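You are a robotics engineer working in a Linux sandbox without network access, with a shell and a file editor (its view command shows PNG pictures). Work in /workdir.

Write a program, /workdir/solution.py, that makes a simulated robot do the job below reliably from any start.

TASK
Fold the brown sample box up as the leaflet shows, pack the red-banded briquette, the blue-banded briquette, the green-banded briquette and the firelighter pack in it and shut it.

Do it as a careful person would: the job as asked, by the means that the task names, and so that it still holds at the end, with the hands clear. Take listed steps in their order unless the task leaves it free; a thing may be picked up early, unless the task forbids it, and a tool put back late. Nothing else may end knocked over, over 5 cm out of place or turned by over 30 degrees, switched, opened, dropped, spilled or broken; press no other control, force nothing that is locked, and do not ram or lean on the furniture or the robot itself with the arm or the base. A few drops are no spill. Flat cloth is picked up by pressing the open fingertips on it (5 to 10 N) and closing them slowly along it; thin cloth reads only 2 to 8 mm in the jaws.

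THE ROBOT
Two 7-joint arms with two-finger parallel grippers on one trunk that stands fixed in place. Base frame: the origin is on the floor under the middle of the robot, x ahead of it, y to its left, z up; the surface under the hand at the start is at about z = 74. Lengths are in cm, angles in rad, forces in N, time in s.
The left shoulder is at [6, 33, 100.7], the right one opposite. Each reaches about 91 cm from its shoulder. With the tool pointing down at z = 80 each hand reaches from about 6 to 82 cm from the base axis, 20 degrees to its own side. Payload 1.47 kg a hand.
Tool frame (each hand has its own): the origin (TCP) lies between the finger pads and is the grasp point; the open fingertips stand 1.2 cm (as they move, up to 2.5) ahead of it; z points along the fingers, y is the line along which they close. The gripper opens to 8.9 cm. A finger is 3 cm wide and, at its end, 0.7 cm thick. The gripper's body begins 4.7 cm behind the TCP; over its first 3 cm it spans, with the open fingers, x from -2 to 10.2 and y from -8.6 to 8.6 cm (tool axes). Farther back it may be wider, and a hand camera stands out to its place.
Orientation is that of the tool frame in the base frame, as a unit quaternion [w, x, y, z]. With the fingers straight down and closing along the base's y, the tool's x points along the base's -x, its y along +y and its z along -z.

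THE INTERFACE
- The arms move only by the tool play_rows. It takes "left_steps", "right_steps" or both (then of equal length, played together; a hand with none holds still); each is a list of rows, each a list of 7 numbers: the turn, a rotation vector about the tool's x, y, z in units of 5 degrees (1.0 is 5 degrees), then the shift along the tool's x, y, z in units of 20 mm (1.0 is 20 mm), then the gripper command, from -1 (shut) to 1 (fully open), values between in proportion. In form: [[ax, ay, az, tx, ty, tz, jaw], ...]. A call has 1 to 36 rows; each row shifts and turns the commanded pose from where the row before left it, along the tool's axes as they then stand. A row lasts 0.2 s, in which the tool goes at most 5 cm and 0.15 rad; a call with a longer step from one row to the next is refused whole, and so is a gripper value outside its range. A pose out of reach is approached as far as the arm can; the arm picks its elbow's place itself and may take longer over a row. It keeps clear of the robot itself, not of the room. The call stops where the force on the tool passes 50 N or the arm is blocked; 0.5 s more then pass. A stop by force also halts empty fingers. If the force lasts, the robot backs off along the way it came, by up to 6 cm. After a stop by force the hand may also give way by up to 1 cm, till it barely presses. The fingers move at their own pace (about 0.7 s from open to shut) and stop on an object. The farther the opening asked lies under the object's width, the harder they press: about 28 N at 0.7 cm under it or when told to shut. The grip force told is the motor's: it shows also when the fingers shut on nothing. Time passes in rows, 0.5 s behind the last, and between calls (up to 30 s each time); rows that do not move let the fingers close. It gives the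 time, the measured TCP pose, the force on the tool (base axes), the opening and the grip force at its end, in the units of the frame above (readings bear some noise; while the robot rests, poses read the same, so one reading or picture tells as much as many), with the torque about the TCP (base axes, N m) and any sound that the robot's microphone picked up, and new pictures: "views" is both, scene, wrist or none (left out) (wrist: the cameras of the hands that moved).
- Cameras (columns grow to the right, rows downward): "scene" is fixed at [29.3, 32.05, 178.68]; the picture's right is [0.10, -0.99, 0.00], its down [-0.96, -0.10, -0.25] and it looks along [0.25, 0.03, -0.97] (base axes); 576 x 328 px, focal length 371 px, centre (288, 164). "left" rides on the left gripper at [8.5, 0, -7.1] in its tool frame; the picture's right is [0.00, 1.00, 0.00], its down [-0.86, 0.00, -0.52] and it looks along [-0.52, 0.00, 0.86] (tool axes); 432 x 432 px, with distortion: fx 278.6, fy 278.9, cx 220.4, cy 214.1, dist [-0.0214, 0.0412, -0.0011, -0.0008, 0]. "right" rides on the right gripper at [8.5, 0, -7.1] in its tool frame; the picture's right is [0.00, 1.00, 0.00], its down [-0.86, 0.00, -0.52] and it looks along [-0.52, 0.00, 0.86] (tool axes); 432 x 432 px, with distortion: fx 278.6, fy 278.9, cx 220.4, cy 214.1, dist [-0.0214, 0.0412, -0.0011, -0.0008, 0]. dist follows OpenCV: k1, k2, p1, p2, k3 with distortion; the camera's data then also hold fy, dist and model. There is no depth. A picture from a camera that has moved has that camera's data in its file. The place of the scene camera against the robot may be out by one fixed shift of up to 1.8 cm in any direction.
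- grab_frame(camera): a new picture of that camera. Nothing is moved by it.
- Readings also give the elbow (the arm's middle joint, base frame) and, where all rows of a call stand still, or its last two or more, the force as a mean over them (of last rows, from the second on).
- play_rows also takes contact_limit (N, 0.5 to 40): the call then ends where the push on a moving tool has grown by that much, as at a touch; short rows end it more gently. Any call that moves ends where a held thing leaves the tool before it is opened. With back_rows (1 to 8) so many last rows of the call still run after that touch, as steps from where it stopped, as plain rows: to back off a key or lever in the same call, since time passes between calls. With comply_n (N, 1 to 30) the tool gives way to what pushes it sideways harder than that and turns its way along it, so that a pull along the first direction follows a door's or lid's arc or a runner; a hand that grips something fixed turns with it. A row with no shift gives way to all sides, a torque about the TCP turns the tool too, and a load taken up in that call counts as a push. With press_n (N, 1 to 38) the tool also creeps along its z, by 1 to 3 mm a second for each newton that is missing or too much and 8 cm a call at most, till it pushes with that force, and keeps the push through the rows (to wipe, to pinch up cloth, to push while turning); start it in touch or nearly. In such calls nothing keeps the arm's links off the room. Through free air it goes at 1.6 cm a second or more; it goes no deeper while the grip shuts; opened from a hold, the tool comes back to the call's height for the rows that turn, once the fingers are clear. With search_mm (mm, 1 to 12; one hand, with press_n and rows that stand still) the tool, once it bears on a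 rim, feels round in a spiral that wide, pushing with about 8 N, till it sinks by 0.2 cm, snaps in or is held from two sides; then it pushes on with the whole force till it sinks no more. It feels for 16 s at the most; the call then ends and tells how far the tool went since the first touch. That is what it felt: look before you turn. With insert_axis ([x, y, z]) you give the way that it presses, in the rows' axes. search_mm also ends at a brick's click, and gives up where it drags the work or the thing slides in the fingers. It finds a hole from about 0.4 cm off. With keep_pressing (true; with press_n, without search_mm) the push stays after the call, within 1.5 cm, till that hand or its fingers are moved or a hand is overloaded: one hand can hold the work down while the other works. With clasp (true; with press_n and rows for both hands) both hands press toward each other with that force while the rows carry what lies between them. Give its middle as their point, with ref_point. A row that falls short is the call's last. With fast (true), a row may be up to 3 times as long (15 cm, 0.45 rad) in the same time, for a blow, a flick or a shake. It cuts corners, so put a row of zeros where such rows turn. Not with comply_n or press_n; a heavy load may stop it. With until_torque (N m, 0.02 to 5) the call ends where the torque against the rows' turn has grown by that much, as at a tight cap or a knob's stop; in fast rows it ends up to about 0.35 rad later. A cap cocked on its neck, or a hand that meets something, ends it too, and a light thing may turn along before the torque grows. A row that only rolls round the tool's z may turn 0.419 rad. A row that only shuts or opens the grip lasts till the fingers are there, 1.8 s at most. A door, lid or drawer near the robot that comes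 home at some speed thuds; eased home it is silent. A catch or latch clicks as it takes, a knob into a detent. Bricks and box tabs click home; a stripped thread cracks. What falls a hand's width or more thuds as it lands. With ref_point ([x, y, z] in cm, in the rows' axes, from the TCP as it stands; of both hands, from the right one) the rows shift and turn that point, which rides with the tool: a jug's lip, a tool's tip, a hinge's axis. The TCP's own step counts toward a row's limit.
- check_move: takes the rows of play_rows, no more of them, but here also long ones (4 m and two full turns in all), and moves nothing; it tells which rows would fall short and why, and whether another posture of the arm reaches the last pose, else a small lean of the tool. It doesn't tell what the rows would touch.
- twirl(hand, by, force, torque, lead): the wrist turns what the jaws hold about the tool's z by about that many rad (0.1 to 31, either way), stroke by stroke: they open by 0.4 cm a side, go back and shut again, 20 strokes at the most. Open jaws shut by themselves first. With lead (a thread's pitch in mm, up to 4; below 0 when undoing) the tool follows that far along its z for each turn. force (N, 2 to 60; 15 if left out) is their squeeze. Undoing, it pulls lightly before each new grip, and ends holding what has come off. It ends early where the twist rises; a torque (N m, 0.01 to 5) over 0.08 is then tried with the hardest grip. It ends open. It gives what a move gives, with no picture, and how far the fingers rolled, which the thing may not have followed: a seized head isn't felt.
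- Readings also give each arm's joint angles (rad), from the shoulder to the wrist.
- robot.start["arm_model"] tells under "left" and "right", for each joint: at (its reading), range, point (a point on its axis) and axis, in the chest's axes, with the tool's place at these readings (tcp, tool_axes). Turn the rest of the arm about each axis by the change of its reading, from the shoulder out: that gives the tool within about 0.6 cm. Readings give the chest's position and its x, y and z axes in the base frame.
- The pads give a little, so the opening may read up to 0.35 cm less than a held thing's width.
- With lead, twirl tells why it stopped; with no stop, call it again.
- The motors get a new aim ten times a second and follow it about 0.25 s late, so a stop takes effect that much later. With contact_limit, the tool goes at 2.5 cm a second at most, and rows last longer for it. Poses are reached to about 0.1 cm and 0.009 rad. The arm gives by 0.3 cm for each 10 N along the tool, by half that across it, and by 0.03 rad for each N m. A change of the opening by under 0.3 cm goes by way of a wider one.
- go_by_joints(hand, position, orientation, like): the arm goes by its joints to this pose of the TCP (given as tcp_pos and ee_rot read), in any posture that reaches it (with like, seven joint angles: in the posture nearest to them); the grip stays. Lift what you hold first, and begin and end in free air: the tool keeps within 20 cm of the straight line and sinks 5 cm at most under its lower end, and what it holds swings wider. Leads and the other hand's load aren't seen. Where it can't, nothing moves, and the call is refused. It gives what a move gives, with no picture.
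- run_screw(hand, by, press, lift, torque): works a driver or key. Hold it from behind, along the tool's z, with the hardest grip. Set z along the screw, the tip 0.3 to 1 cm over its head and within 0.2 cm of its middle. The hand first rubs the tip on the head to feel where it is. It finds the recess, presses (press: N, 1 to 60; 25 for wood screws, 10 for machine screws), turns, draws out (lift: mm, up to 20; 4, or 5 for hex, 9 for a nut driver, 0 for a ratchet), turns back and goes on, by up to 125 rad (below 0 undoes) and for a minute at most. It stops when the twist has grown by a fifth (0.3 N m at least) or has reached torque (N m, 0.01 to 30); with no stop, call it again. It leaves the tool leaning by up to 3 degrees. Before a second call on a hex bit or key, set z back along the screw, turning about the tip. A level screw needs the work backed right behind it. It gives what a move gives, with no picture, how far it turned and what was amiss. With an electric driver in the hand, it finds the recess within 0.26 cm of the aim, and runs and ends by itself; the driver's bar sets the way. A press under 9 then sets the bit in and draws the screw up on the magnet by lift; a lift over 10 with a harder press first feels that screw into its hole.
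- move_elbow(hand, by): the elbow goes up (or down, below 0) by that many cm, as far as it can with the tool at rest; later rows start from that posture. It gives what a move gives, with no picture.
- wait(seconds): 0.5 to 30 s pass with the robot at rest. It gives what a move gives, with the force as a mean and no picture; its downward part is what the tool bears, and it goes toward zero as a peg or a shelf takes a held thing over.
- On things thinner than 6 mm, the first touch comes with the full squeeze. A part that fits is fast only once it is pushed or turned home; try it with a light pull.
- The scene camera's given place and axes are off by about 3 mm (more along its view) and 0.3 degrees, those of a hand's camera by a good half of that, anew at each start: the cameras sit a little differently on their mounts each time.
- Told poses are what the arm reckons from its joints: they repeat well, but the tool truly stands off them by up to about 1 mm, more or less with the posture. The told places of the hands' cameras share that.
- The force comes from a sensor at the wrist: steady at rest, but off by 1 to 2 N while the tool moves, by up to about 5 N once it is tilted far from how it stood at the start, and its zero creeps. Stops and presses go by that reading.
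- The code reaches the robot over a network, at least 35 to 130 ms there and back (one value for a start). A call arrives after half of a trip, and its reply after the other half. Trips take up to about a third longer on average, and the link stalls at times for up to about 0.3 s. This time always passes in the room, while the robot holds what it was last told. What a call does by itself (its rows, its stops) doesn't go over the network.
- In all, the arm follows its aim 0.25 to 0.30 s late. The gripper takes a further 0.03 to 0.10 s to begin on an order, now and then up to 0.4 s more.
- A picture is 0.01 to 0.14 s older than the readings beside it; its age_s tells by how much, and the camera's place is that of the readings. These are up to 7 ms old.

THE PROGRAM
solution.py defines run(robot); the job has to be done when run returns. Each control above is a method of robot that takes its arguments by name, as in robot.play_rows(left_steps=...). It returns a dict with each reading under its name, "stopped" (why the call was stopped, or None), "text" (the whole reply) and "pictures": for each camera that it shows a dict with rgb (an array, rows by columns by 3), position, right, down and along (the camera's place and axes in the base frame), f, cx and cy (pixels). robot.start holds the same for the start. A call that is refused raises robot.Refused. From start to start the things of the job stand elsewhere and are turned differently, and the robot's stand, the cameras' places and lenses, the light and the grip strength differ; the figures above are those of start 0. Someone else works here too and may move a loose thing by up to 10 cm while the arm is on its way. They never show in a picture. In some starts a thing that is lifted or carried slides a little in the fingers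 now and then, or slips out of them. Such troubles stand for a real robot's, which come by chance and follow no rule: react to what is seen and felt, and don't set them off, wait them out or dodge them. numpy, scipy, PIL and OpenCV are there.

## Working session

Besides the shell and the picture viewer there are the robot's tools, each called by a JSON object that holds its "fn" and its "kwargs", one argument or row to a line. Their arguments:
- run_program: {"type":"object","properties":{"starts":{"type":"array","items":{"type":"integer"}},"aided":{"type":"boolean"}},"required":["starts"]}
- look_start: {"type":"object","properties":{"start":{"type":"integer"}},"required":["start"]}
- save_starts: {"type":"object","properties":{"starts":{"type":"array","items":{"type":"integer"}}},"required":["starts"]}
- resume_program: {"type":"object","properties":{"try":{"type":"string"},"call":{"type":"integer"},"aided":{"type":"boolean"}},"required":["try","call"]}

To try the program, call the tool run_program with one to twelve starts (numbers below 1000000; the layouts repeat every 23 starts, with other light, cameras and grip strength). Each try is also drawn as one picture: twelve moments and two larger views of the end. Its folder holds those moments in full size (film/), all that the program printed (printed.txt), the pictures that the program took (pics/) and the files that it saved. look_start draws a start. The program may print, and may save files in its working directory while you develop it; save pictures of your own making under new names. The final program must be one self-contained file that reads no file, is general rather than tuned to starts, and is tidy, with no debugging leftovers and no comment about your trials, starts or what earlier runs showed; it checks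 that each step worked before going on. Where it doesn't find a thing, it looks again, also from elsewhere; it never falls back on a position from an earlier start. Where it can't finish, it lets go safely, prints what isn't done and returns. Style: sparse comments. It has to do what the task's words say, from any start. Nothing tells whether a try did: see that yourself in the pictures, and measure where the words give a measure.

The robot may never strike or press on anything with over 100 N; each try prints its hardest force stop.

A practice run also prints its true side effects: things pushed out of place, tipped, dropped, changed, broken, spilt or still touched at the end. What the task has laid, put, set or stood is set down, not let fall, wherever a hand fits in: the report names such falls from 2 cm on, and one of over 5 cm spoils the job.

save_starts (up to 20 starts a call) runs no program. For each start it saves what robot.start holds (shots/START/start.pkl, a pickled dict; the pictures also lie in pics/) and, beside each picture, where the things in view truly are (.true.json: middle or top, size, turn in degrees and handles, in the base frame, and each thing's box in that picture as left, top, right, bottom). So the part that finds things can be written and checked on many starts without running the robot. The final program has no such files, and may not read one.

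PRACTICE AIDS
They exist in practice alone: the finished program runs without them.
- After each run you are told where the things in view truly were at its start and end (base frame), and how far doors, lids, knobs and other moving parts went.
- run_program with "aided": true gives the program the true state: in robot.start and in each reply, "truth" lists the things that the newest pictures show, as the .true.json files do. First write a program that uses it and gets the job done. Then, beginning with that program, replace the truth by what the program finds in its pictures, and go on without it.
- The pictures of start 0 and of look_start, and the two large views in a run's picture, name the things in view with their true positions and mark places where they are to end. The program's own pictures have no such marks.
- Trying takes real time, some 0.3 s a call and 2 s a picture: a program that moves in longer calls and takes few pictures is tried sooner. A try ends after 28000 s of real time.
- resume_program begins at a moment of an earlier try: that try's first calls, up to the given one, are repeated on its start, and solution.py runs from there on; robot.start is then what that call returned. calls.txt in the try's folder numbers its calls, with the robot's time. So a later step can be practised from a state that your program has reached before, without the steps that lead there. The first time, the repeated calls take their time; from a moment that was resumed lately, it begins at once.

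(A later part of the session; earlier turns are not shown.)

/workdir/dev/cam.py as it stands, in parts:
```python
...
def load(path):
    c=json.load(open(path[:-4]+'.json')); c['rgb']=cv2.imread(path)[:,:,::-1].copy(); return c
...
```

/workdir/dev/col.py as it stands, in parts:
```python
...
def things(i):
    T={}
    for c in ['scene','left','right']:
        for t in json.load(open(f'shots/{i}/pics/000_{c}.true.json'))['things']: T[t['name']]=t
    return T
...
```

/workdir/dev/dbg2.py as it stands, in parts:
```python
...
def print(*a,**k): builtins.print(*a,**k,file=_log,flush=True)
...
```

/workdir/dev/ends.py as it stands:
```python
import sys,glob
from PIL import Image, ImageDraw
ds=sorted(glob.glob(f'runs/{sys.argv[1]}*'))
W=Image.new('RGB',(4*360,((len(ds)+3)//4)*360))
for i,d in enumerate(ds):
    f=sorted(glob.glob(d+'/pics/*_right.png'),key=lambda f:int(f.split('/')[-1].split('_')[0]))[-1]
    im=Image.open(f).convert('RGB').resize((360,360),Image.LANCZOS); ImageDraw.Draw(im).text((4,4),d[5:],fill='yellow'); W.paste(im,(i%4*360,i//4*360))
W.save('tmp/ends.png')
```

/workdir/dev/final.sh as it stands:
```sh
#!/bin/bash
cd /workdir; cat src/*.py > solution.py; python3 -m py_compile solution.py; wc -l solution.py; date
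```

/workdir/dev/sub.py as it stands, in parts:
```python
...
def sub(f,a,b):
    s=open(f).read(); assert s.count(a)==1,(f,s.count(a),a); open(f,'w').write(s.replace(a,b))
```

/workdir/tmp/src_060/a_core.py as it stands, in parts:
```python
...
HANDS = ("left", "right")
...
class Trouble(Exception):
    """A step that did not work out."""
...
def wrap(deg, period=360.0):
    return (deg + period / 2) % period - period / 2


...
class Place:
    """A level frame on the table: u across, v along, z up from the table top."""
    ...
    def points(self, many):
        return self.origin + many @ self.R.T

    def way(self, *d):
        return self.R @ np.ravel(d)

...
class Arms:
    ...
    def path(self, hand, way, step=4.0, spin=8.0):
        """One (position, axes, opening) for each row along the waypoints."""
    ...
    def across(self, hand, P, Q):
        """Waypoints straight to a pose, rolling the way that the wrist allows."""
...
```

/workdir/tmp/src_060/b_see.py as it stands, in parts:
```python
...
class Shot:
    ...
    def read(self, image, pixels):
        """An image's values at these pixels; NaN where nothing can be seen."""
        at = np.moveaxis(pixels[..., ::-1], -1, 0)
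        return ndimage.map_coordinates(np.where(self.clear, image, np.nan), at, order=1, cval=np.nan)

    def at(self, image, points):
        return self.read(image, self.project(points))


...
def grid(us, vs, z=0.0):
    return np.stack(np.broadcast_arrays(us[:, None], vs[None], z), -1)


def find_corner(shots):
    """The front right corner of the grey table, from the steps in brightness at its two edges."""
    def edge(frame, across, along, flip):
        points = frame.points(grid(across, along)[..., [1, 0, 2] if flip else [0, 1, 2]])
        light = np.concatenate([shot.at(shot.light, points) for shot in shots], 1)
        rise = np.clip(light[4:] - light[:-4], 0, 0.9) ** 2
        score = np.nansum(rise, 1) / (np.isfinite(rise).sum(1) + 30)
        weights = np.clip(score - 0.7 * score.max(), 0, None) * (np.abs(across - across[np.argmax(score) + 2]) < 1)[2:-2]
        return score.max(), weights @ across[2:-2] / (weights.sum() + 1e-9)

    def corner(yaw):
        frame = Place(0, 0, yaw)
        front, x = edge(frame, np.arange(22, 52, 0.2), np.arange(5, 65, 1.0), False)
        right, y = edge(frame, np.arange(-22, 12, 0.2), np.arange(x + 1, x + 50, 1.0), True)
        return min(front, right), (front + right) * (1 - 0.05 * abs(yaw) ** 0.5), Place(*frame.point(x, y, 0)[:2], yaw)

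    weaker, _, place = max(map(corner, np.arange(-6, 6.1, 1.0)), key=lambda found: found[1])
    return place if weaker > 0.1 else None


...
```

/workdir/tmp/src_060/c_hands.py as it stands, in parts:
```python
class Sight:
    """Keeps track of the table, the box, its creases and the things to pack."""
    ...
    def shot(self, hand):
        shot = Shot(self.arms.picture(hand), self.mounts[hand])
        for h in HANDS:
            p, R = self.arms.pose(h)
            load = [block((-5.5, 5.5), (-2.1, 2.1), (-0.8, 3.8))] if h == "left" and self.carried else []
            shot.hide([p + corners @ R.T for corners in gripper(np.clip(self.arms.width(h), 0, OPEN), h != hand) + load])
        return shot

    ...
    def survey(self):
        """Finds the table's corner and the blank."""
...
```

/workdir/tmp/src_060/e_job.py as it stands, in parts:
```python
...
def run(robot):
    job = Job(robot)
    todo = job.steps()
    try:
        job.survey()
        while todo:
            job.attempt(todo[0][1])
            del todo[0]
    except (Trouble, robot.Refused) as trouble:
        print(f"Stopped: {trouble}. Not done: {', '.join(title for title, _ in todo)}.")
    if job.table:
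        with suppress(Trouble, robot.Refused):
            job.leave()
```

View /workdir/tmp/s2010.png

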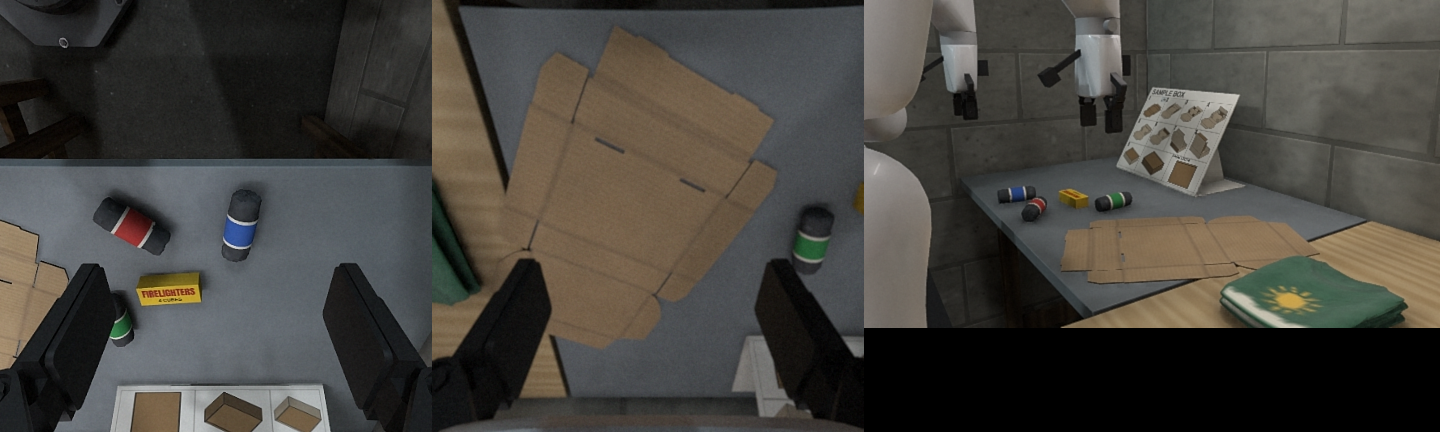

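```bash
cd /workdir && cat dev/vp.py; cat runs/060_start2010/pics/004_right.json; cat dev/col.py | head -30; ls shots/9 shots/9/pics; cat shots/9/pics/000_right.true.json | python3 -c "
import json,sys
d=json.load(sys.stdin)
print(type(d))
for t in (d if isinstance(d,list) else d.get('things',d)): print(t if not isinstance(t,dict) else {k:t[k] for k in t if k in ('name','centre','top','size','yaw')})" | head -40
```

```text
exec(open('/workdir/dev/v6.py').read())
import re
def pic(run,t):
    d=glob.glob(f'/workdir/runs/{run}')[0]; G=[l.split() for l in open(d+'/calls.txt') if 'grab' in l]; k=int(np.argmin([abs(float(g[1])-t) for g in G]))
    P=[p for p in sorted(glob.glob(d+'/pics/*.png')) if not p.split('/')[-1].startswith('000')]; assert len(P)==len(G),(len(P),len(G))
    S=[json.loads(l) for l in open(d+'/states.txt')]; st=[s for s in S if s['clock']<=t+1][-1]
    return mk(P[k],np.array(st['mounts']['left' if 'left' in P[k] else 'right'])),st
{"position": [36.93, 9.05, 105.87], "right": [0.0001, 1.0, -0.0015], "down": [0.8552, 0.0007, 0.5183], "along": [0.5183, -0.0013, -0.8552], "f": 278.6, "cx": 220.4, "cy": 214.1, "fy": 278.9, "dist": [-0.0214, 0.0412, -0.0011, -0.0008, 0], "model": "radial", "age_s": 0.035}import pickle,json,sys,numpy as np,cv2
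sys.path.insert(0,'dev'); from cam import proj
np.set_printoptions(precision=2,suppress=True,linewidth=200)
def things(i):
    T={}
    for c in ['scene','left','right']:
        for t in json.load(open(f'shots/{i}/pics/000_{c}.true.json'))['things']: T[t['name']]=t
    return T
def samp(c,P):
    uv=proj(c,P).round().astype(int); ok=(uv[:,0]>2)&(uv[:,0]<429)&(uv[:,1]>2)&(uv[:,1]<255)
    return np.median(c['rgb'][uv[ok,1],uv[ok,0]],0) if ok.any() else np.full(3,np.nan)
def ch(v): return np.array([np.log(v[0]/v[2]),np.log(v[1]**2/v[0]/v[2])/2,v.mean()/100])
if __name__=='__main__':
  tiles=[]
  for i in range(23):
    s=pickle.load(open(f'shots/{i}/start.pkl','rb')); T=things(i); b=T['brown sample box']; g=np.random.rand(300,3)*(1,1,0)
    R,L=s['pictures']['right'],s['pictures']['left']
    if i%2==0: print(i,'card',ch(samp(R,np.array(b['centre'])+(g-.5)*(10,10,0))),'tab',ch(samp(L,(42,40,74)+g*(25,25,0))),'wood',ch(samp(R,(30,-20,74)+g*(20,8,0))),'floor',ch(samp(L,(22,30,74)+g*(10,30,0))))
    X,Y=np.meshgrid(np.arange(95,20,-.3),np.arange(75,-25,-.3),indexing='ij'); P=np.dstack([X,Y,74+0*X]); im=np.zeros(X.shape+(3,),np.uint8)
    for c in (L,R):
        uv=proj(c,P).astype(np.float32)-.5; w=cv2.remap(c['rgb'],uv[...,0],uv[...,1],1); m=(w.max(2)>0)&((im.max(2)<45)|(Y<25)&(w.max(2)>45)); im[m]=w[m]
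    cv2.putText(im,str(i),(3,20),0,.7,(255,255,255),2); tiles.append(im)
  tiles.append(tiles[0]*0)
  cv2.imwrite('tmp/m.png',np.vstack([np.hstack(tiles[k:k+6]) for k in range(0,24,6)])[...,::-1])
shots/9:
pics
start.pkl

shots/9/pics:
000_left.json
000_left.png
000_left.true.json
000_right.json
000_right.png
000_right.true.json
000_scene.json
000_scene.png
000_scene.true.json
<class 'dict'>
{'name': 'brown sample box', 'centre': [55.3, 6.0, 74.1], 'size': [20.3, 14.8, 0.3], 'yaw': -117.0}
{'name': 'red-banded briquette', 'centre': [41.4, 36.1, 75.7], 'size': [9.5, 3.5, 3.5], 'yaw': 53.0}
{'name': 'brown sample box inside', 'top': [55.4, 5.9, 74.3], 'size': [17.6, 11.1], 'yaw': -117.0}
{'name': 'blue-banded briquette', 'centre': [41.5, 49.7, 75.7], 'size': [9.5, 3.5, 3.5], 'yaw': 172.0}
{'name': 'green-banded briquette', 'centre': [59.5, 30.5, 75.7], 'size': [9.5, 3.5, 3.5], 'yaw': 5.0}
{'name': 'firelighter pack', 'centre': [52.8, 39.7, 75.3], 'size': [9.0, 3.6, 2.6], 'yaw': 95.0}
{'name': 'brown sample box right front ear', 'centre': [40.7, -0.8, 74.1]}
{'name': 'brown sample box inner wall', 'centre': [41.5, 12.9, 74.1]}
{'name': 'brown sample box wall top', 'centre': [44.0, 11.7, 74.1]}
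{'name': 'brown sample box front wall', 'centre': [46.5, 10.4, 74.1]}
{'name': 'brown sample box right side', 'centre': [49.6, -5.3, 74.1]}
{'name': 'brown sample box left front ear', 'centre': [52.1, 21.7, 74.1]}
{'name': 'brown sample box right back ear', 'centre': [58.3, -9.7, 74.1]}
{'name': 'brown sample box left side', 'centre': [61.0, 17.2, 74.1]}
{'name': 'brown sample box back wall', 'centre': [64.1, 1.5, 74.1]}
{'name': 'brown sample box left back ear', 'centre': [69.7, 12.7, 74.1]}
```

{"fn": "save_starts", "kwargs": {
  "starts": [2010,3000,3001,3002,3003,3004,3005,3006,3007,3008,3009,3010,3011,3012,3013,3014,3015,3016,3017,3018]
}}

```text
shots/2010: start.pkl, pics/000_scene.true.json, pics/000_right.true.json, pics/000_left.true.json
shots/3000: start.pkl, pics/000_scene.true.json, pics/000_right.true.json, pics/000_left.true.json
shots/3001: start.pkl, pics/000_scene.true.json, pics/000_right.true.json, pics/000_left.true.json
shots/3002: start.pkl, pics/000_scene.true.json, pics/000_right.true.json, pics/000_left.true.json
shots/3003: start.pkl, pics/000_scene.true.json, pics/000_right.true.json, pics/000_left.true.json
shots/3004: start.pkl, pics/000_scene.true.json, pics/000_right.true.json, pics/000_left.true.json
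shots/3005: start.pkl, pics/000_scene.true.json, pics/000_right.true.json, pics/000_left.true.json
shots/3006: start.pkl, pics/000_scene.true.json, pics/000_right.true.json, pics/000_left.true.json
shots/3007: start.pkl, pics/000_scene.true.json, pics/000_right.true.json, pics/000_left.true.json
shots/3008: start.pkl, pics/000_scene.true.json, pics/000_right.true.json, pics/000_left.true.json
shots/3009: start.pkl, pics/000_scene.true.json, pics/000_right.true.json, pics/000_left.true.json
shots/3010: start.pkl, pics/000_scene.true.json, pics/000_right.true.json, pics/000_left.true.json
shots/3011: start.pkl, pics/000_scene.true.json, pics/000_right.true.json, pics/000_left.true.json
shots/3012: start.pkl, pics/000_scene.true.json, pics/000_right.true.json, pics/000_left.true.json
shots/3013: start.pkl, pics/000_scene.true.json, pics/000_right.true.json, pics/000_left.true.json
shots/3014: start.pkl, pics/000_scene.true.json, pics/000_right.true.json, pics/000_left.true.json
shots/3015: start.pkl, pics/000_scene.true.json, pics/000_right.true.json, pics/000_left.true.json
shots/3016: start.pkl, pics/000_scene.true.json, pics/000_right.true.json, pics/000_left.true.json
shots/3017: start.pkl, pics/000_scene.true.json, pics/000_right.true.json, pics/000_left.true.json
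shots/3018: start.pkl, pics/000_scene.true.json, pics/000_right.true.json, pics/000_left.true.json
```

```bash
cd /workdir && cat > dev/vc.py <<'EOF'
import pickle,json,sys,time,glob,os
for f in ('a_core','b_see','c_hands'): exec(open(f'/workdir/src/{f}.py').read())
np.set_printoptions(precision=2,suppress=True,linewidth=200)
class R:
    def __init__(s,st): s.start=st
    def wait(s,**k): return {**s.start,'text':''}
    def grab_frame(s,camera): return s.start
def load(i):
    S=Sight(R(pickle.load(open(f'/workdir/shots/{i}/start.pkl','rb')))); return [S.shot(h) for h in HANDS]
IDS=sorted(int(d) for d in os.listdir('/workdir/shots'))
def top(shots,xs=np.arange(20,100,.3),ys=np.arange(-30,40,.3)):
    out=[]
    for q in shots:
        P=Place(0,0,0).points(grid(xs[::-1],ys[::-1])); out.append(np.stack([q.at(q.rgb[...,k],P) for k in range(3)],-1))
    o=np.where(np.isfinite(out[1]),out[1],out[0]); return np.nan_to_num(o).astype(np.uint8)
if __name__=='__main__':
    from multiprocessing import Pool
    def one(i):
        p=find_corner(load(i)); return i%23,i,None if p is None else np.r_[p.origin[:2],p.yaw]
    for r in sorted(Pool(8).map(one,IDS),key=lambda r:r[:2]): print(*r)
EOF
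nproc; time python3 dev/vc.py
```

```text
2
0 0 [38.82 -3.7   0.  ]
0 3013 [38.97 -3.82  0.  ]
1 1 [33.76 -8.89  0.  ]
1 3014 [33.87 -8.94  0.  ]
2 2 [33.65 -4.    0.  ]
2 3015 [33.79 -4.03  0.  ]
3 3 [33.79 -9.07  0.  ]
3 3016 [34.   -9.05  0.  ]
4 4 [33.96 -9.03  0.  ]
4 3017 [33.52 -9.26  0.  ]
5 5 [33.23 -9.24  0.  ]
5 3018 [34.02 -8.81  0.  ]
6 6 [33.96 -3.62  0.  ]
7 7 [33.26  1.12  0.  ]
8 8 [34.31 -4.02  0.  ]
9 9 [33.99 -8.93  0.  ]
9 2010 [33.18 -8.79  0.  ]
10 10 [33.78  0.78  0.  ]
10 3000 [32.85  0.8   0.  ]
11 11 [38.81 -3.95  0.  ]
11 3001 [38.73 -4.22  0.  ]
12 12 [33.8   1.18  0.  ]
12 3002 [34.02  1.    0.  ]
13 13 [33.68 -9.11  0.  ]
13 3003 [34.   -8.74  0.  ]
14 14 [38.67 -3.88  0.  ]
14 3004 [38.32 -3.8   0.  ]
15 15 [33.32 -9.22  0.  ]
15 3005 [34.15 -8.99  0.  ]
16 16 [33.58 -8.8   0.  ]
16 3006 [33.98 -8.65  0.  ]
17 17 [33.99 -3.97  0.  ]
17 3007 [33.91 -3.84  0.  ]
18 18 [34.01 -8.81  0.  ]
18 3008 [33.97 -9.03  0.  ]
19 19 [33.56 -9.19  0.  ]
19 3009 [33.9  -8.82  0.  ]
20 20 [33.82 -9.02  0.  ]
20 3010 [33.87 -8.82  0.  ]
21 21 [33.85 -8.98  0.  ]
21 3011 [33.79 -9.05  0.  ]
22 22 [33.12  0.98  0.  ]
22 3012 [33.34  1.2   0.  ]
real	0m3.220s
user	0m5.161s
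sys	0m0.509s
```

```bash
cd /workdir && cat > dev/vc2.py <<'EOF'
exec(open('/workdir/dev/vc.py').read().split("if __name__")[0])
from PIL import Image
def runshots(d):
    st=pickle.load(open('/workdir/shots/%d/start.pkl'%(int(d.split('start')[-1])%23),'rb')); st=dict(st); pics={}
    for h,n in (('left','002'),('right','004')):
        j=json.load(open(f'{d}/pics/{n}_{h}.json')); j={k:(np.array(v) if isinstance(v,list) else v) for k,v in j.items()}; j['rgb']=np.asarray(Image.open(f'{d}/pics/{n}_{h}.png').convert('RGB')); pics[h]=j
    st['pictures']=pics; S=Sight(R(st)); return [S.shot(h) for h in HANDS]
def prof(shots,x=34,yaw=0):
    frame=Place(0,0,yaw); across=np.arange(-22,12,.2); along=np.arange(x+1,x+50,1.)
    points=frame.points(grid(across,along)[...,[1,0,2]])
    light=np.concatenate([s.at(s.light,points) for s in shots],1)
    rise=np.clip(light[4:]-light[:-4],0,.9)**2
    return across[2:-2],np.nansum(rise,1)/(np.isfinite(rise).sum(1)+30)
if __name__=='__main__':
    sh=runshots('/workdir/runs/060_start2010'); p=find_corner(sh); print(p.origin,p.yaw)
    for yaw in range(-6,7,2):
        a,s=prof(sh,34,yaw); k=[i for i in range(1,len(s)-1) if s[i]>=s[i-1] and s[i]>s[i+1] and s[i]>.04]; print(yaw,[(round(a[i],1),round(s[i],2)) for i in k])
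    cv2.imwrite('tmp/m.png',np.hstack([top(sh),top(load(9)),top(load(1)),top(load(7))])[...,::-1])
EOF
python3 dev/vc2.py; grep -n "" runs/060_start2010/calls.txt | sed -n 1,5p; ls runs/060_start2010/film
```

```text
[34.3  -8.82 74.  ] 1.0
-6 [(np.float64(-12.4), np.float64(0.1)), (np.float64(-11.4), np.float64(0.07)), (np.float64(-4.6), np.float64(0.08)), (np.float64(-3.8), np.float64(0.09)), (np.float64(-1.8), np.float64(0.04)), (np.float64(-0.6), np.float64(0.12))]
-4 [(np.float64(-16.2), np.float64(0.05)), (np.float64(-15.4), np.float64(0.05)), (np.float64(-14.0), np.float64(0.11)), (np.float64(-5.6), np.float64(0.15)), (np.float64(-3.2), np.float64(0.13))]
-2 [(np.float64(-18.0), np.float64(0.06)), (np.float64(-16.0), np.float64(0.16)), (np.float64(-7.2), np.float64(0.21)), (np.float64(-5.6), np.float64(0.13))]
0 [(np.float64(-20.2), np.float64(0.08)), (np.float64(-18.2), np.float64(0.18)), (np.float64(-9.0), np.float64(0.21)), (np.float64(-8.4), np.float64(0.22))]
2 [(np.float64(-20.2), np.float64(0.19)), (np.float64(-10.4), np.float64(0.26))]
4 [(np.float64(-12.8), np.float64(0.12)), (np.float64(-11.6), np.float64(0.11))]
6 [(np.float64(-17.6), np.float64(0.04)), (np.float64(-15.2), np.float64(0.1)), (np.float64(-13.2), np.float64(0.07)), (np.float64(-12.8), np.float64(0.07))]
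1:1 1.1 s wait
2:2 1.2 s grab_frame
3:3 2.3 s wait
4:4 2.4 s grab_frame
5:5 12.6 s play_rows
00_0s.png
01_23s.png
02_44s.png
03_69s.png
04_89s.png
05_108s.png
06_130s.png
07_157s.png
08_186s.png
09_233s.png
10_274s.png
11_311s.png
```

View /workdir/tmp/m.png

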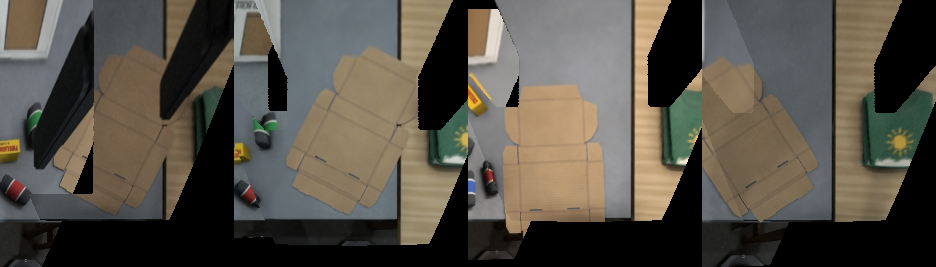

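```bash
cd /workdir && sed -i "s|'/workdir/shots/%d/start.pkl'%(int(d.split('start')\[-1\])%23)|'/workdir/shots/%d/start.pkl'%(int(d.split('start')[-1]))|" dev/vc2.py && cat > dev/vc3.py <<'EOF'
exec(open('/workdir/dev/vc2.py').read().split("if __name__")[0])
def prof2(shots,x=34,yaw=0):
    frame=Place(0,0,yaw); across=np.arange(-22,12,.2); along=np.arange(x+1,x+50,1.)
    points=frame.points(grid(across,along)[...,[1,0,2]])
    light=np.concatenate([s.at(s.light,points) for s in shots],1)
    cool=np.concatenate([s.at(s.warmth,points-frame.way(0,2.4,0))-s.at(s.warmth,points+frame.way(0,.8,0)) for s in shots],1)
    rise=np.clip(light[4:]-light[:-4],0,.9)**2*np.clip(cool[2:-2]/.3,0,1)
    return across[2:-2],np.nansum(rise,1)/(np.isfinite(rise).sum(1)+30)
sh=runshots('/workdir/runs/060_start2010'); p=find_corner(sh); print('run',p.origin,p.yaw)
rng=np.random.default_rng(0)
for k in range(6):
    for q in sh: q.mount=np.r_[rng.normal(0,.15,3),rng.normal(0,.003,3)]
    p=find_corner(sh); print('  mount noise',p.origin,p.yaw)
YR={}
for i in sorted(IDS,key=lambda i:(i%23,i)):
    sh=load(i); p=find_corner(sh); out=[]
    for f in (prof,prof2):
        a,s=f(sh,p.origin[0]); near=np.abs(a-p.origin[1])<2.2; out+=[s[near].max(),s[~near].max()]
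    print(i%23,i,np.array(out))
EOF
python3 dev/vc3.py
```

```text
Traceback (most recent call last):
  File "/workdir/dev/vc3.py", line 1, in <module>
    exec(open('/workdir/dev/vc2.py').read().split("if __name__")[0])
    ~~~~^^^^^^^^^^^^^^^^^^^^^^^^^^^^^^^^^^^^^^^^^^^^^^^^^^^^^^^^^^^^
  File "<string>", line 1
    exec(open('/workdir/dev/vc.py').read().split("
                                                 ^
SyntaxError: unterminated string literal (detected at line 1)
```

```bash
cd /workdir && sed -i "1s|.*|exec(open('/workdir/dev/vc2.py').read().rsplit('if __name__',1)[0])|" dev/vc3.py && python3 dev/vc3.py
```

```text
run [ 33.19 -18.1   74.  ] 0.0
  mount noise [33.25 -8.6  74.  ] 0.0
  mount noise [ 33.01 -18.11  74.  ] 0.0
  mount noise [ 33.01 -18.34  74.  ] 0.0
  mount noise [ 34.54 -18.68  74.  ] 1.0
  mount noise [ 33.27 -18.09  74.  ] 0.0
  mount noise [ 33.   -17.76  74.  ] 0.0
0 0 [0.5  0.07 0.5  0.  ]
0 3013 [0.51 0.1  0.51 0.  ]
1 1 [0.51 0.13 0.51 0.  ]
1 3014 [0.5  0.08 0.5  0.  ]
2 2 [0.47 0.07 0.47 0.01]
2 3015 [0.5  0.06 0.5  0.  ]
3 3 [0.5  0.25 0.38 0.  ]
3 3016 [0.5  0.09 0.48 0.01]
4 4 [0.22 0.06 0.18 0.  ]
4 3017 [0.19 0.12 0.14 0.  ]
5 5 [0.5  0.17 0.31 0.  ]
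5 3018 [0.49 0.09 0.31 0.  ]
6 6 [0.45 0.12 0.42 0.01]
7 7 [0.49 0.06 0.5  0.  ]
8 8 [0.26 0.07 0.23 0.  ]
9 9 [0.2  0.1  0.17 0.  ]
9 2010 [0.24 0.24 0.21 0.  ]
10 10 [0.43 0.06 0.45 0.  ]
10 3000 [0.53 0.07 0.51 0.  ]
11 11 [0.5  0.07 0.5  0.  ]
11 3001 [0.5 0.1 0.5 0. ]
12 12 [0.38 0.06 0.32 0.01]
12 3002 [0.43 0.08 0.37 0.  ]
13 13 [0.46 0.16 0.35 0.  ]
13 3003 [0.47 0.11 0.43 0.  ]
14 14 [0.33 0.07 0.33 0.  ]
14 3004 [0.35 0.1  0.33 0.  ]
15 15 [0.27 0.05 0.23 0.  ]
15 3005 [0.3  0.06 0.25 0.  ]
16 16 [0.51 0.17 0.5  0.  ]
16 3006 [0.5  0.1  0.49 0.  ]
17 17 [0.5  0.14 0.5  0.01]
17 3007 [0.5  0.09 0.5  0.  ]
18 18 [0.31 0.08 0.28 0.  ]
18 3008 [0.37 0.09 0.33 0.  ]
19 19 [0.4  0.12 0.36 0.  ]
19 3009 [0.36 0.08 0.31 0.  ]
20 20 [0.48 0.12 0.42 0.  ]
20 3010 [0.5  0.07 0.46 0.01]
21 21 [0.37 0.07 0.33 0.  ]
21 3011 [0.35 0.09 0.3  0.01]
22 22 [0.5  0.06 0.49 0.  ]
22 3012 [0.5  0.09 0.5  0.  ]
```

```bash
cd /workdir && cat > dev/vc4.py <<'EOF'
exec(open('/workdir/dev/vc2.py').read().rsplit('if __name__',1)[0])
def front(shots,yaw=0):
    frame=Place(0,0,yaw); across=np.arange(22,52,.2); along=np.arange(5,65,1.)
    points=frame.points(grid(across,along))
    light=np.concatenate([s.at(s.light,points) for s in shots],1)
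    rise=np.clip(light[4:]-light[:-4],0,.9)**2
    return across[2:-2],np.nansum(rise,1)/(np.isfinite(rise).sum(1)+30)
for i in sorted(IDS,key=lambda i:(i%23,i)):
    sh=load(i); p=find_corner(sh); a,s=front(sh); near=np.abs(a-p.origin[0])<1.5
    print(i%23,i,p.origin[:2],np.array([s[near].max(),s[~near].max(),a[~near][np.argmax(s[~near])]]))
EOF
python3 dev/vc4.py; cat dev/sub.py
```

```text
0 0 [38.82 -3.7 ] [ 0.31  0.08 36.8 ]
0 3013 [38.97 -3.82] [ 0.33  0.12 36.8 ]
1 1 [33.76 -8.89] [ 0.39  0.05 30.2 ]
1 3014 [33.87 -8.94] [ 0.24  0.06 29.8 ]
2 2 [33.65 -4.  ] [ 0.37  0.03 30.4 ]
2 3015 [33.79 -4.03] [ 0.49  0.03 38.  ]
3 3 [33.79 -9.07] [ 0.42  0.02 47.4 ]
3 3016 [34.   -9.05] [ 0.41  0.02 47.8 ]
4 4 [33.96 -9.03] [ 0.5   0.03 46.8 ]
4 3017 [33.52 -9.26] [ 0.42  0.02 46.2 ]
5 5 [33.23 -9.24] [ 0.39  0.03 22.8 ]
5 3018 [34.02 -8.81] [ 0.52  0.02 27.6 ]
6 6 [33.96 -3.62] [ 0.29  0.04 32.4 ]
7 7 [33.26  1.12] [ 0.37  0.03 30.8 ]
8 8 [34.31 -4.02] [ 0.43  0.03 41.4 ]
9 9 [33.99 -8.93] [ 0.55  0.03 39.8 ]
9 2010 [33.18 -8.79] [ 0.33  0.03 41.6 ]
10 10 [33.78  0.78] [ 0.3   0.05 29.4 ]
10 3000 [32.85  0.8 ] [ 0.2   0.05 29.8 ]
11 11 [38.81 -3.95] [ 0.52  0.03 49.6 ]
11 3001 [38.73 -4.22] [ 0.5   0.03 49.8 ]
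12 12 [33.8   1.18] [ 0.53  0.02 42.4 ]
12 3002 [34.02  1.  ] [ 0.44  0.02 42.4 ]
13 13 [33.68 -9.11] [ 0.39  0.03 49.2 ]
13 3003 [34.   -8.74] [ 0.39  0.02 49.  ]
14 14 [38.67 -3.88] [ 0.3   0.06 37.  ]
14 3004 [38.32 -3.8 ] [ 0.3   0.02 36.4 ]
15 15 [33.32 -9.22] [ 0.39  0.02 29.8 ]
15 3005 [34.15 -8.99] [ 0.48  0.03 51.  ]
16 16 [33.58 -8.8 ] [ 0.44  0.02 32.  ]
16 3006 [33.98 -8.65] [ 0.51  0.03 43.6 ]
17 17 [33.99 -3.97] [ 0.47  0.04 47.4 ]
17 3007 [33.91 -3.84] [ 0.47  0.04 47.4 ]
18 18 [34.01 -8.81] [ 0.47  0.03 41.6 ]
18 3008 [33.97 -9.03] [ 0.55  0.02 41.6 ]
19 19 [33.56 -9.19] [ 0.44  0.03 31.4 ]
19 3009 [33.9  -8.82] [ 0.45  0.02 29.2 ]
20 20 [33.82 -9.02] [ 0.43  0.02 50.  ]
20 3010 [33.87 -8.82] [ 0.45  0.03 31.8 ]
21 21 [33.85 -8.98] [ 0.32  0.02 47.2 ]
21 3011 [33.79 -9.05] [ 0.41  0.02 27.8 ]
22 22 [33.12  0.98] [ 0.3   0.04 34.8 ]
22 3012 [33.34  1.2 ] [ 0.32  0.02 30.  ]
J='src/e_job.py'; H='src/c_hands.py'; A='src/a_core.py'; B='src/b_see.py'; D='dev/dbg2.py'
def sub(f,a,b):
    s=open(f).read(); assert s.count(a)==1,(f,s.count(a),a); open(f,'w').write(s.replace(a,b))
```

```bash
cd /workdir && python3 - <<'EOF'
exec(open('dev/sub.py').read())
sub(B,'''    """The front right corner of the grey table, from the steps in brightness at its two edges."""
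    def edge(frame, across, along, flip):
        points = frame.points(grid(across, along)[..., [1, 0, 2] if flip else [0, 1, 2]])
        light = np.concatenate([shot.at(shot.light, points) for shot in shots], 1)
        rise = np.clip(light[4:] - light[:-4], 0, 0.9) ** 2
''','''    """The front right corner of the grey table, which is lighter than the floor and than the gap to the wooden one."""
    def edge(frame, across, along, beside_wood):
        points = frame.points(grid(across, along)[..., [1, 0, 2] if beside_wood else [0, 1, 2]])
        light = np.hstack([shot.at(shot.light, points) for shot in shots])
        rise = np.clip(light[4:] - light[:-4], 0, 0.9) ** 2
        if beside_wood:
            outer, inner = (np.hstack([shot.at(shot.warmth, points[2:-2] + frame.way(0, y, 0)) for shot in shots])
                            for y in (-2.4, 0.8))
            rise *= np.clip((outer - inner) / 0.3, 0, 1)
''')
sub(B,"return place if weaker > 0.1 else None","return place if weaker > 0.08 else None")
sub(J,'''print(f"Stopped: {trouble}. Not done: {', '.join(title for title, _ in todo)}.")''','''print(f"Not done: {', '.join(title for title, _ in todo)}. Reason: {trouble}.")''')
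EOF
python3 dev/vc.py | awk '{printf "%s | ", $0} NR%4==0{print ""}'; echo; python3 - <<'EOF'
exec(open('/workdir/dev/vc2.py').read().rsplit('if __name__',1)[0])
sh=runshots('/workdir/runs/060_start2010'); p=find_corner(sh); print('run',p.origin,p.yaw)
rng=np.random.default_rng(0)
for k in range(6):
    for q in sh: q.mount=np.r_[rng.normal(0,.15,3),rng.normal(0,.003,3)]
    p=find_corner(sh); print('  mount noise',p.origin,p.yaw)
EOF
python3 dev/ends.py 060
```

```text
0 0 [38.82 -3.7   0.  ] | 0 3013 [38.97 -3.82  0.  ] | 1 1 [33.76 -8.89  0.  ] | 1 3014 [33.87 -8.94  0.  ] | 
2 2 [33.65 -4.    0.  ] | 2 3015 [33.79 -4.03  0.  ] | 3 3 [33.79 -9.04  0.  ] | 3 3016 [34.   -9.07  0.  ] | 
4 4 [33.96 -9.03  0.  ] | 4 3017 [33.52 -9.27  0.  ] | 5 5 [33.23 -9.27  0.  ] | 5 3018 [34.02 -8.84  0.  ] | 
6 6 [33.96 -3.62  0.  ] | 7 7 [33.26  1.07  0.  ] | 8 8 [34.31 -4.02  0.  ] | 9 9 [33.99 -8.93  0.  ] | 
9 2010 [33.18 -8.76  0.  ] | 10 10 [33.78  0.77  0.  ] | 10 3000 [32.85  0.8   0.  ] | 11 11 [38.81 -3.95  0.  ] | 
11 3001 [38.73 -4.22  0.  ] | 12 12 [33.8   1.16  0.  ] | 12 3002 [34.02  0.97  0.  ] | 13 13 [33.68 -9.12  0.  ] | 
13 3003 [34.   -8.73  0.  ] | 14 14 [38.67 -3.86  0.  ] | 14 3004 [38.32 -3.8   0.  ] | 15 15 [33.32 -9.23  0.  ] | 
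15 3005 [34.15 -9.    0.  ] | 16 16 [33.58 -8.8   0.  ] | 16 3006 [33.98 -8.65  0.  ] | 17 17 [33.99 -3.97  0.  ] | 
17 3007 [33.91 -3.84  0.  ] | 18 18 [34.01 -8.81  0.  ] | 18 3008 [33.97 -9.02  0.  ] | 19 19 [33.56 -9.18  0.  ] | 
19 3009 [33.9  -8.82  0.  ] | 20 20 [33.82 -9.    0.  ] | 20 3010 [33.87 -8.82  0.  ] | 21 21 [33.85 -8.96  0.  ] | 
21 3011 [33.79 -9.04  0.  ] | 22 22 [33.12  1.    0.  ] | 22 3012 [33.34  1.2   0.  ] | 
run [33.19 -8.77 74.  ] 0.0
  mount noise [33.25 -8.59 74.  ] 0.0
  mount noise [33.01 -8.66 74.  ] 0.0
  mount noise [33.01 -8.97 74.  ] 0.0
  mount noise [33.38 -8.81 74.  ] 0.0
  mount noise [33.27 -8.79 74.  ] 0.0
  mount noise [33.   -8.56 74.  ] 0.0
```

{"fn": "save_starts", "kwargs": {
  "starts": [3019,3020,3021,3022,3040,3045,3063,3068,3086,3091,3109,3114,3044,3067,3090,3028,3051,3074,3023,3046]
}}

```text
shots/3019: start.pkl, pics/000_scene.true.json, pics/000_right.true.json, pics/000_left.true.json
shots/3020: start.pkl, pics/000_scene.true.json, pics/000_right.true.json, pics/000_left.true.json
shots/3021: start.pkl, pics/000_scene.true.json, pics/000_right.true.json, pics/000_left.true.json
shots/3022: start.pkl, pics/000_scene.true.json, pics/000_right.true.json, pics/000_left.true.json
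shots/3040: start.pkl, pics/000_scene.true.json, pics/000_right.true.json, pics/000_left.true.json
shots/3045: start.pkl, pics/000_scene.true.json, pics/000_right.true.json, pics/000_left.true.json
shots/3063: start.pkl, pics/000_scene.true.json, pics/000_right.true.json, pics/000_left.true.json
shots/3068: start.pkl, pics/000_scene.true.json, pics/000_right.true.json, pics/000_left.true.json
shots/3086: start.pkl, pics/000_scene.true.json, pics/000_right.true.json, pics/000_left.true.json
shots/3091: start.pkl, pics/000_scene.true.json, pics/000_right.true.json, pics/000_left.true.json
shots/3109: start.pkl, pics/000_scene.true.json, pics/000_right.true.json, pics/000_left.true.json
shots/3114: start.pkl, pics/000_scene.true.json, pics/000_right.true.json, pics/000_left.true.json
shots/3044: start.pkl, pics/000_scene.true.json, pics/000_right.true.json, pics/000_left.true.json
shots/3067: start.pkl, pics/000_scene.true.json, pics/000_right.true.json, pics/000_left.true.json
shots/3090: start.pkl, pics/000_scene.true.json, pics/000_right.true.json, pics/000_left.true.json
shots/3028: start.pkl, pics/000_scene.true.json, pics/000_right.true.json, pics/000_left.true.json
shots/3051: start.pkl, pics/000_scene.true.json, pics/000_right.true.json, pics/000_left.true.json
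shots/3074: start.pkl, pics/000_scene.true.json, pics/000_right.true.json, pics/000_left.true.json
shots/3023: start.pkl, pics/000_scene.true.json, pics/000_right.true.json, pics/000_left.true.json
shots/3046: start.pkl, pics/000_scene.true.json, pics/000_right.true.json, pics/000_left.true.json
```

View /workdir/tmp/ends.png

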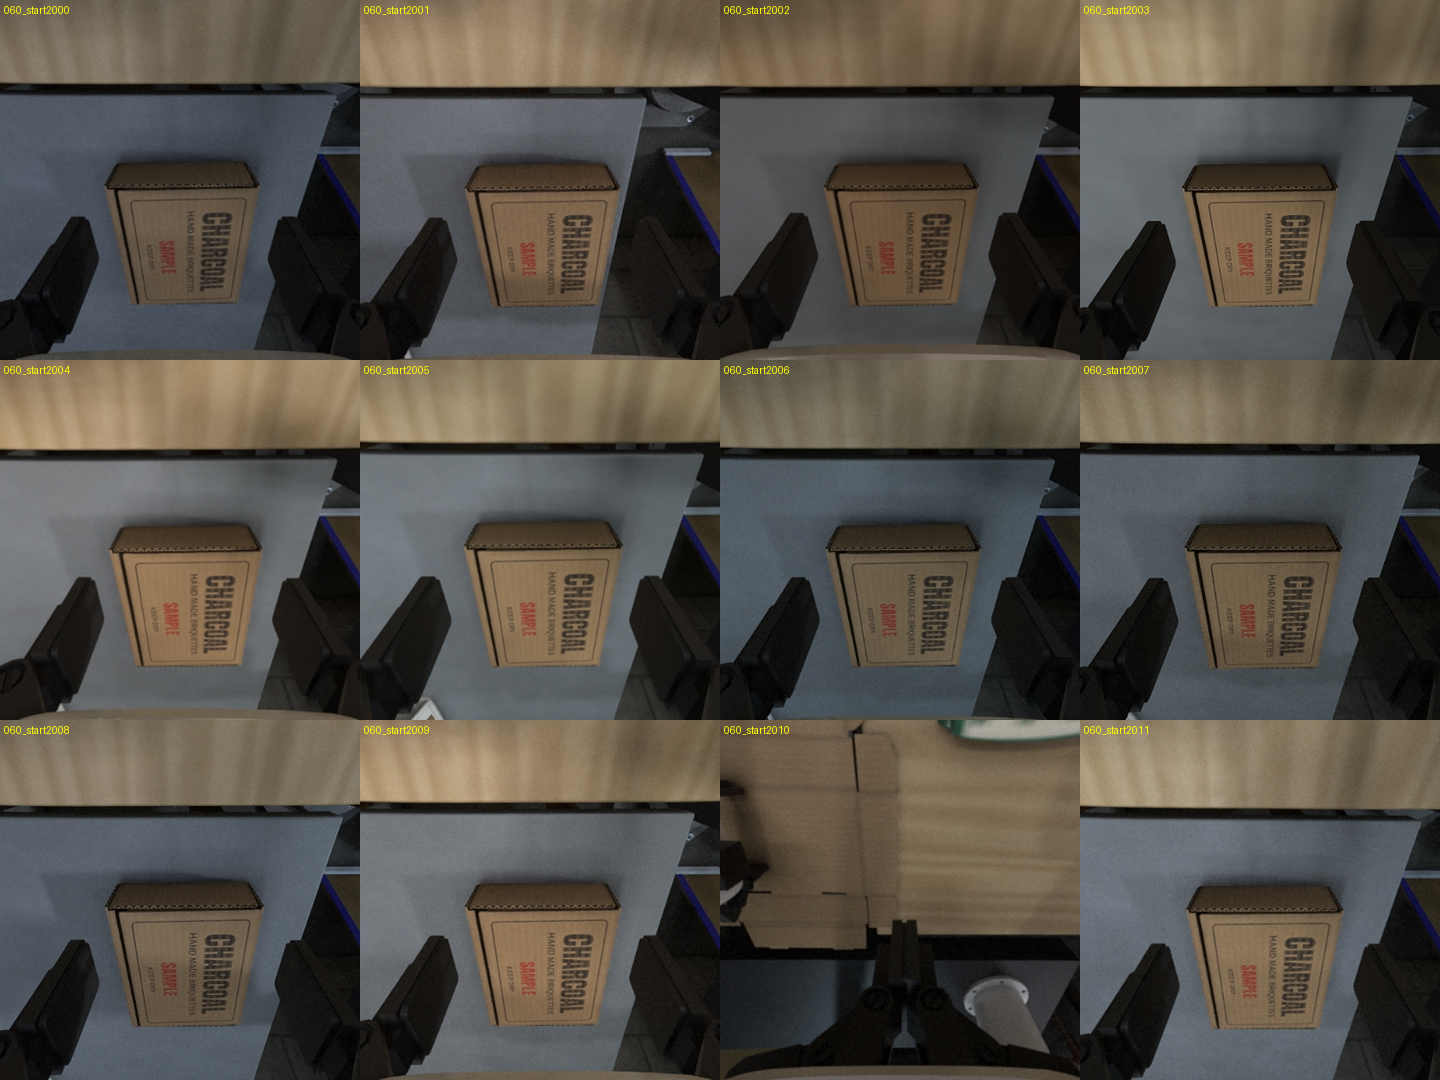

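```bash
cd /workdir && cat > dev/vs.py <<'EOF'
exec(open('/workdir/dev/vc.py').read().split("if __name__")[0])
sys.path.insert(0,'/workdir/dev'); from col import things
XF={0:38.8,11:38.8,14:38.8}; YR={**dict.fromkeys((0,2,6,8,11,14,17),-4),**dict.fromkeys((7,10,12,22),1)}
def one(i):
    S=Sight(R(pickle.load(open(f'/workdir/shots/{i}/start.pkl','rb')))); T=things(i)
    def view(*a,**k): raise Trouble('again')
    S.view=view
    try: S.survey()
    except Trouble as e: return i%23,i,'LOOKS AGAIN',S.table and S.table.origin
    b=T['brown sample box']; ec=S.table.origin[:2]-(XF.get(i%23,33.8),YR.get(i%23,-9)); eb=np.r_[S.box.origin[:2]-b['centre'][:2],wrap(S.box.yaw-b['yaw'])]
    ei=[np.linalg.norm(p.origin[:2]-T[n]['centre'][:2]) for n,p in S.items.items() if n in T]
    bad=np.abs(ec).max()>.9 or S.table.yaw or np.abs(eb[:2]).max()>1.2 or abs(eb[2])>2.5 or max(ei,default=0)>1.5 or len(ei)!=len(S.items)
    return (i%23,i,ec,S.table.yaw,eb,np.array(ei),len(S.items)) if bad else None
from multiprocessing import Pool
ids=[int(a) for a in sys.argv[1:]] or IDS
res=Pool(2).map(one,ids); print(len(res),'checked')
for r in res:
    if r: print(*r)
EOF
time python3 dev/vs.py
```

```text
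63 checked
15 15 [-0.48 -0.23] 0.0 [ 0.07 -0.15 -0.19] [0.15 0.21 2.45 0.23] 4
10 3000 [-0.95 -0.2 ] 0.0 [ 0.1  -0.18  0.23] [0.27 0.13 0.07] 3
6 3019 [-1.2  -0.19] 0.0 [-0.11  0.11  0.23] [0.19 1.98 0.32] 3
8 3067 [ 0.47 -0.38] 1.0 [ 0.1  -0.2  -0.07] [0.27 0.42 0.29 0.32] 4
15 3074 [-0.07 -0.2 ] 0.0 [ 0.01  0.11 -0.43] [0.33 0.38 2.26 0.37] 4
9 3091 [-0.82  0.08] 0.0 [-0.04  0.15  0.34] [0.19 0.25 3.15 0.41] 4
real	2m6.856s
user	3m38.901s
sys	0m28.550s
```

```bash
cd /workdir && dev/final.sh && rm -rf tmp/src_061 && cp -r src tmp/src_061
```

```text
1385 solution.py
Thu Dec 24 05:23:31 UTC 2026
```

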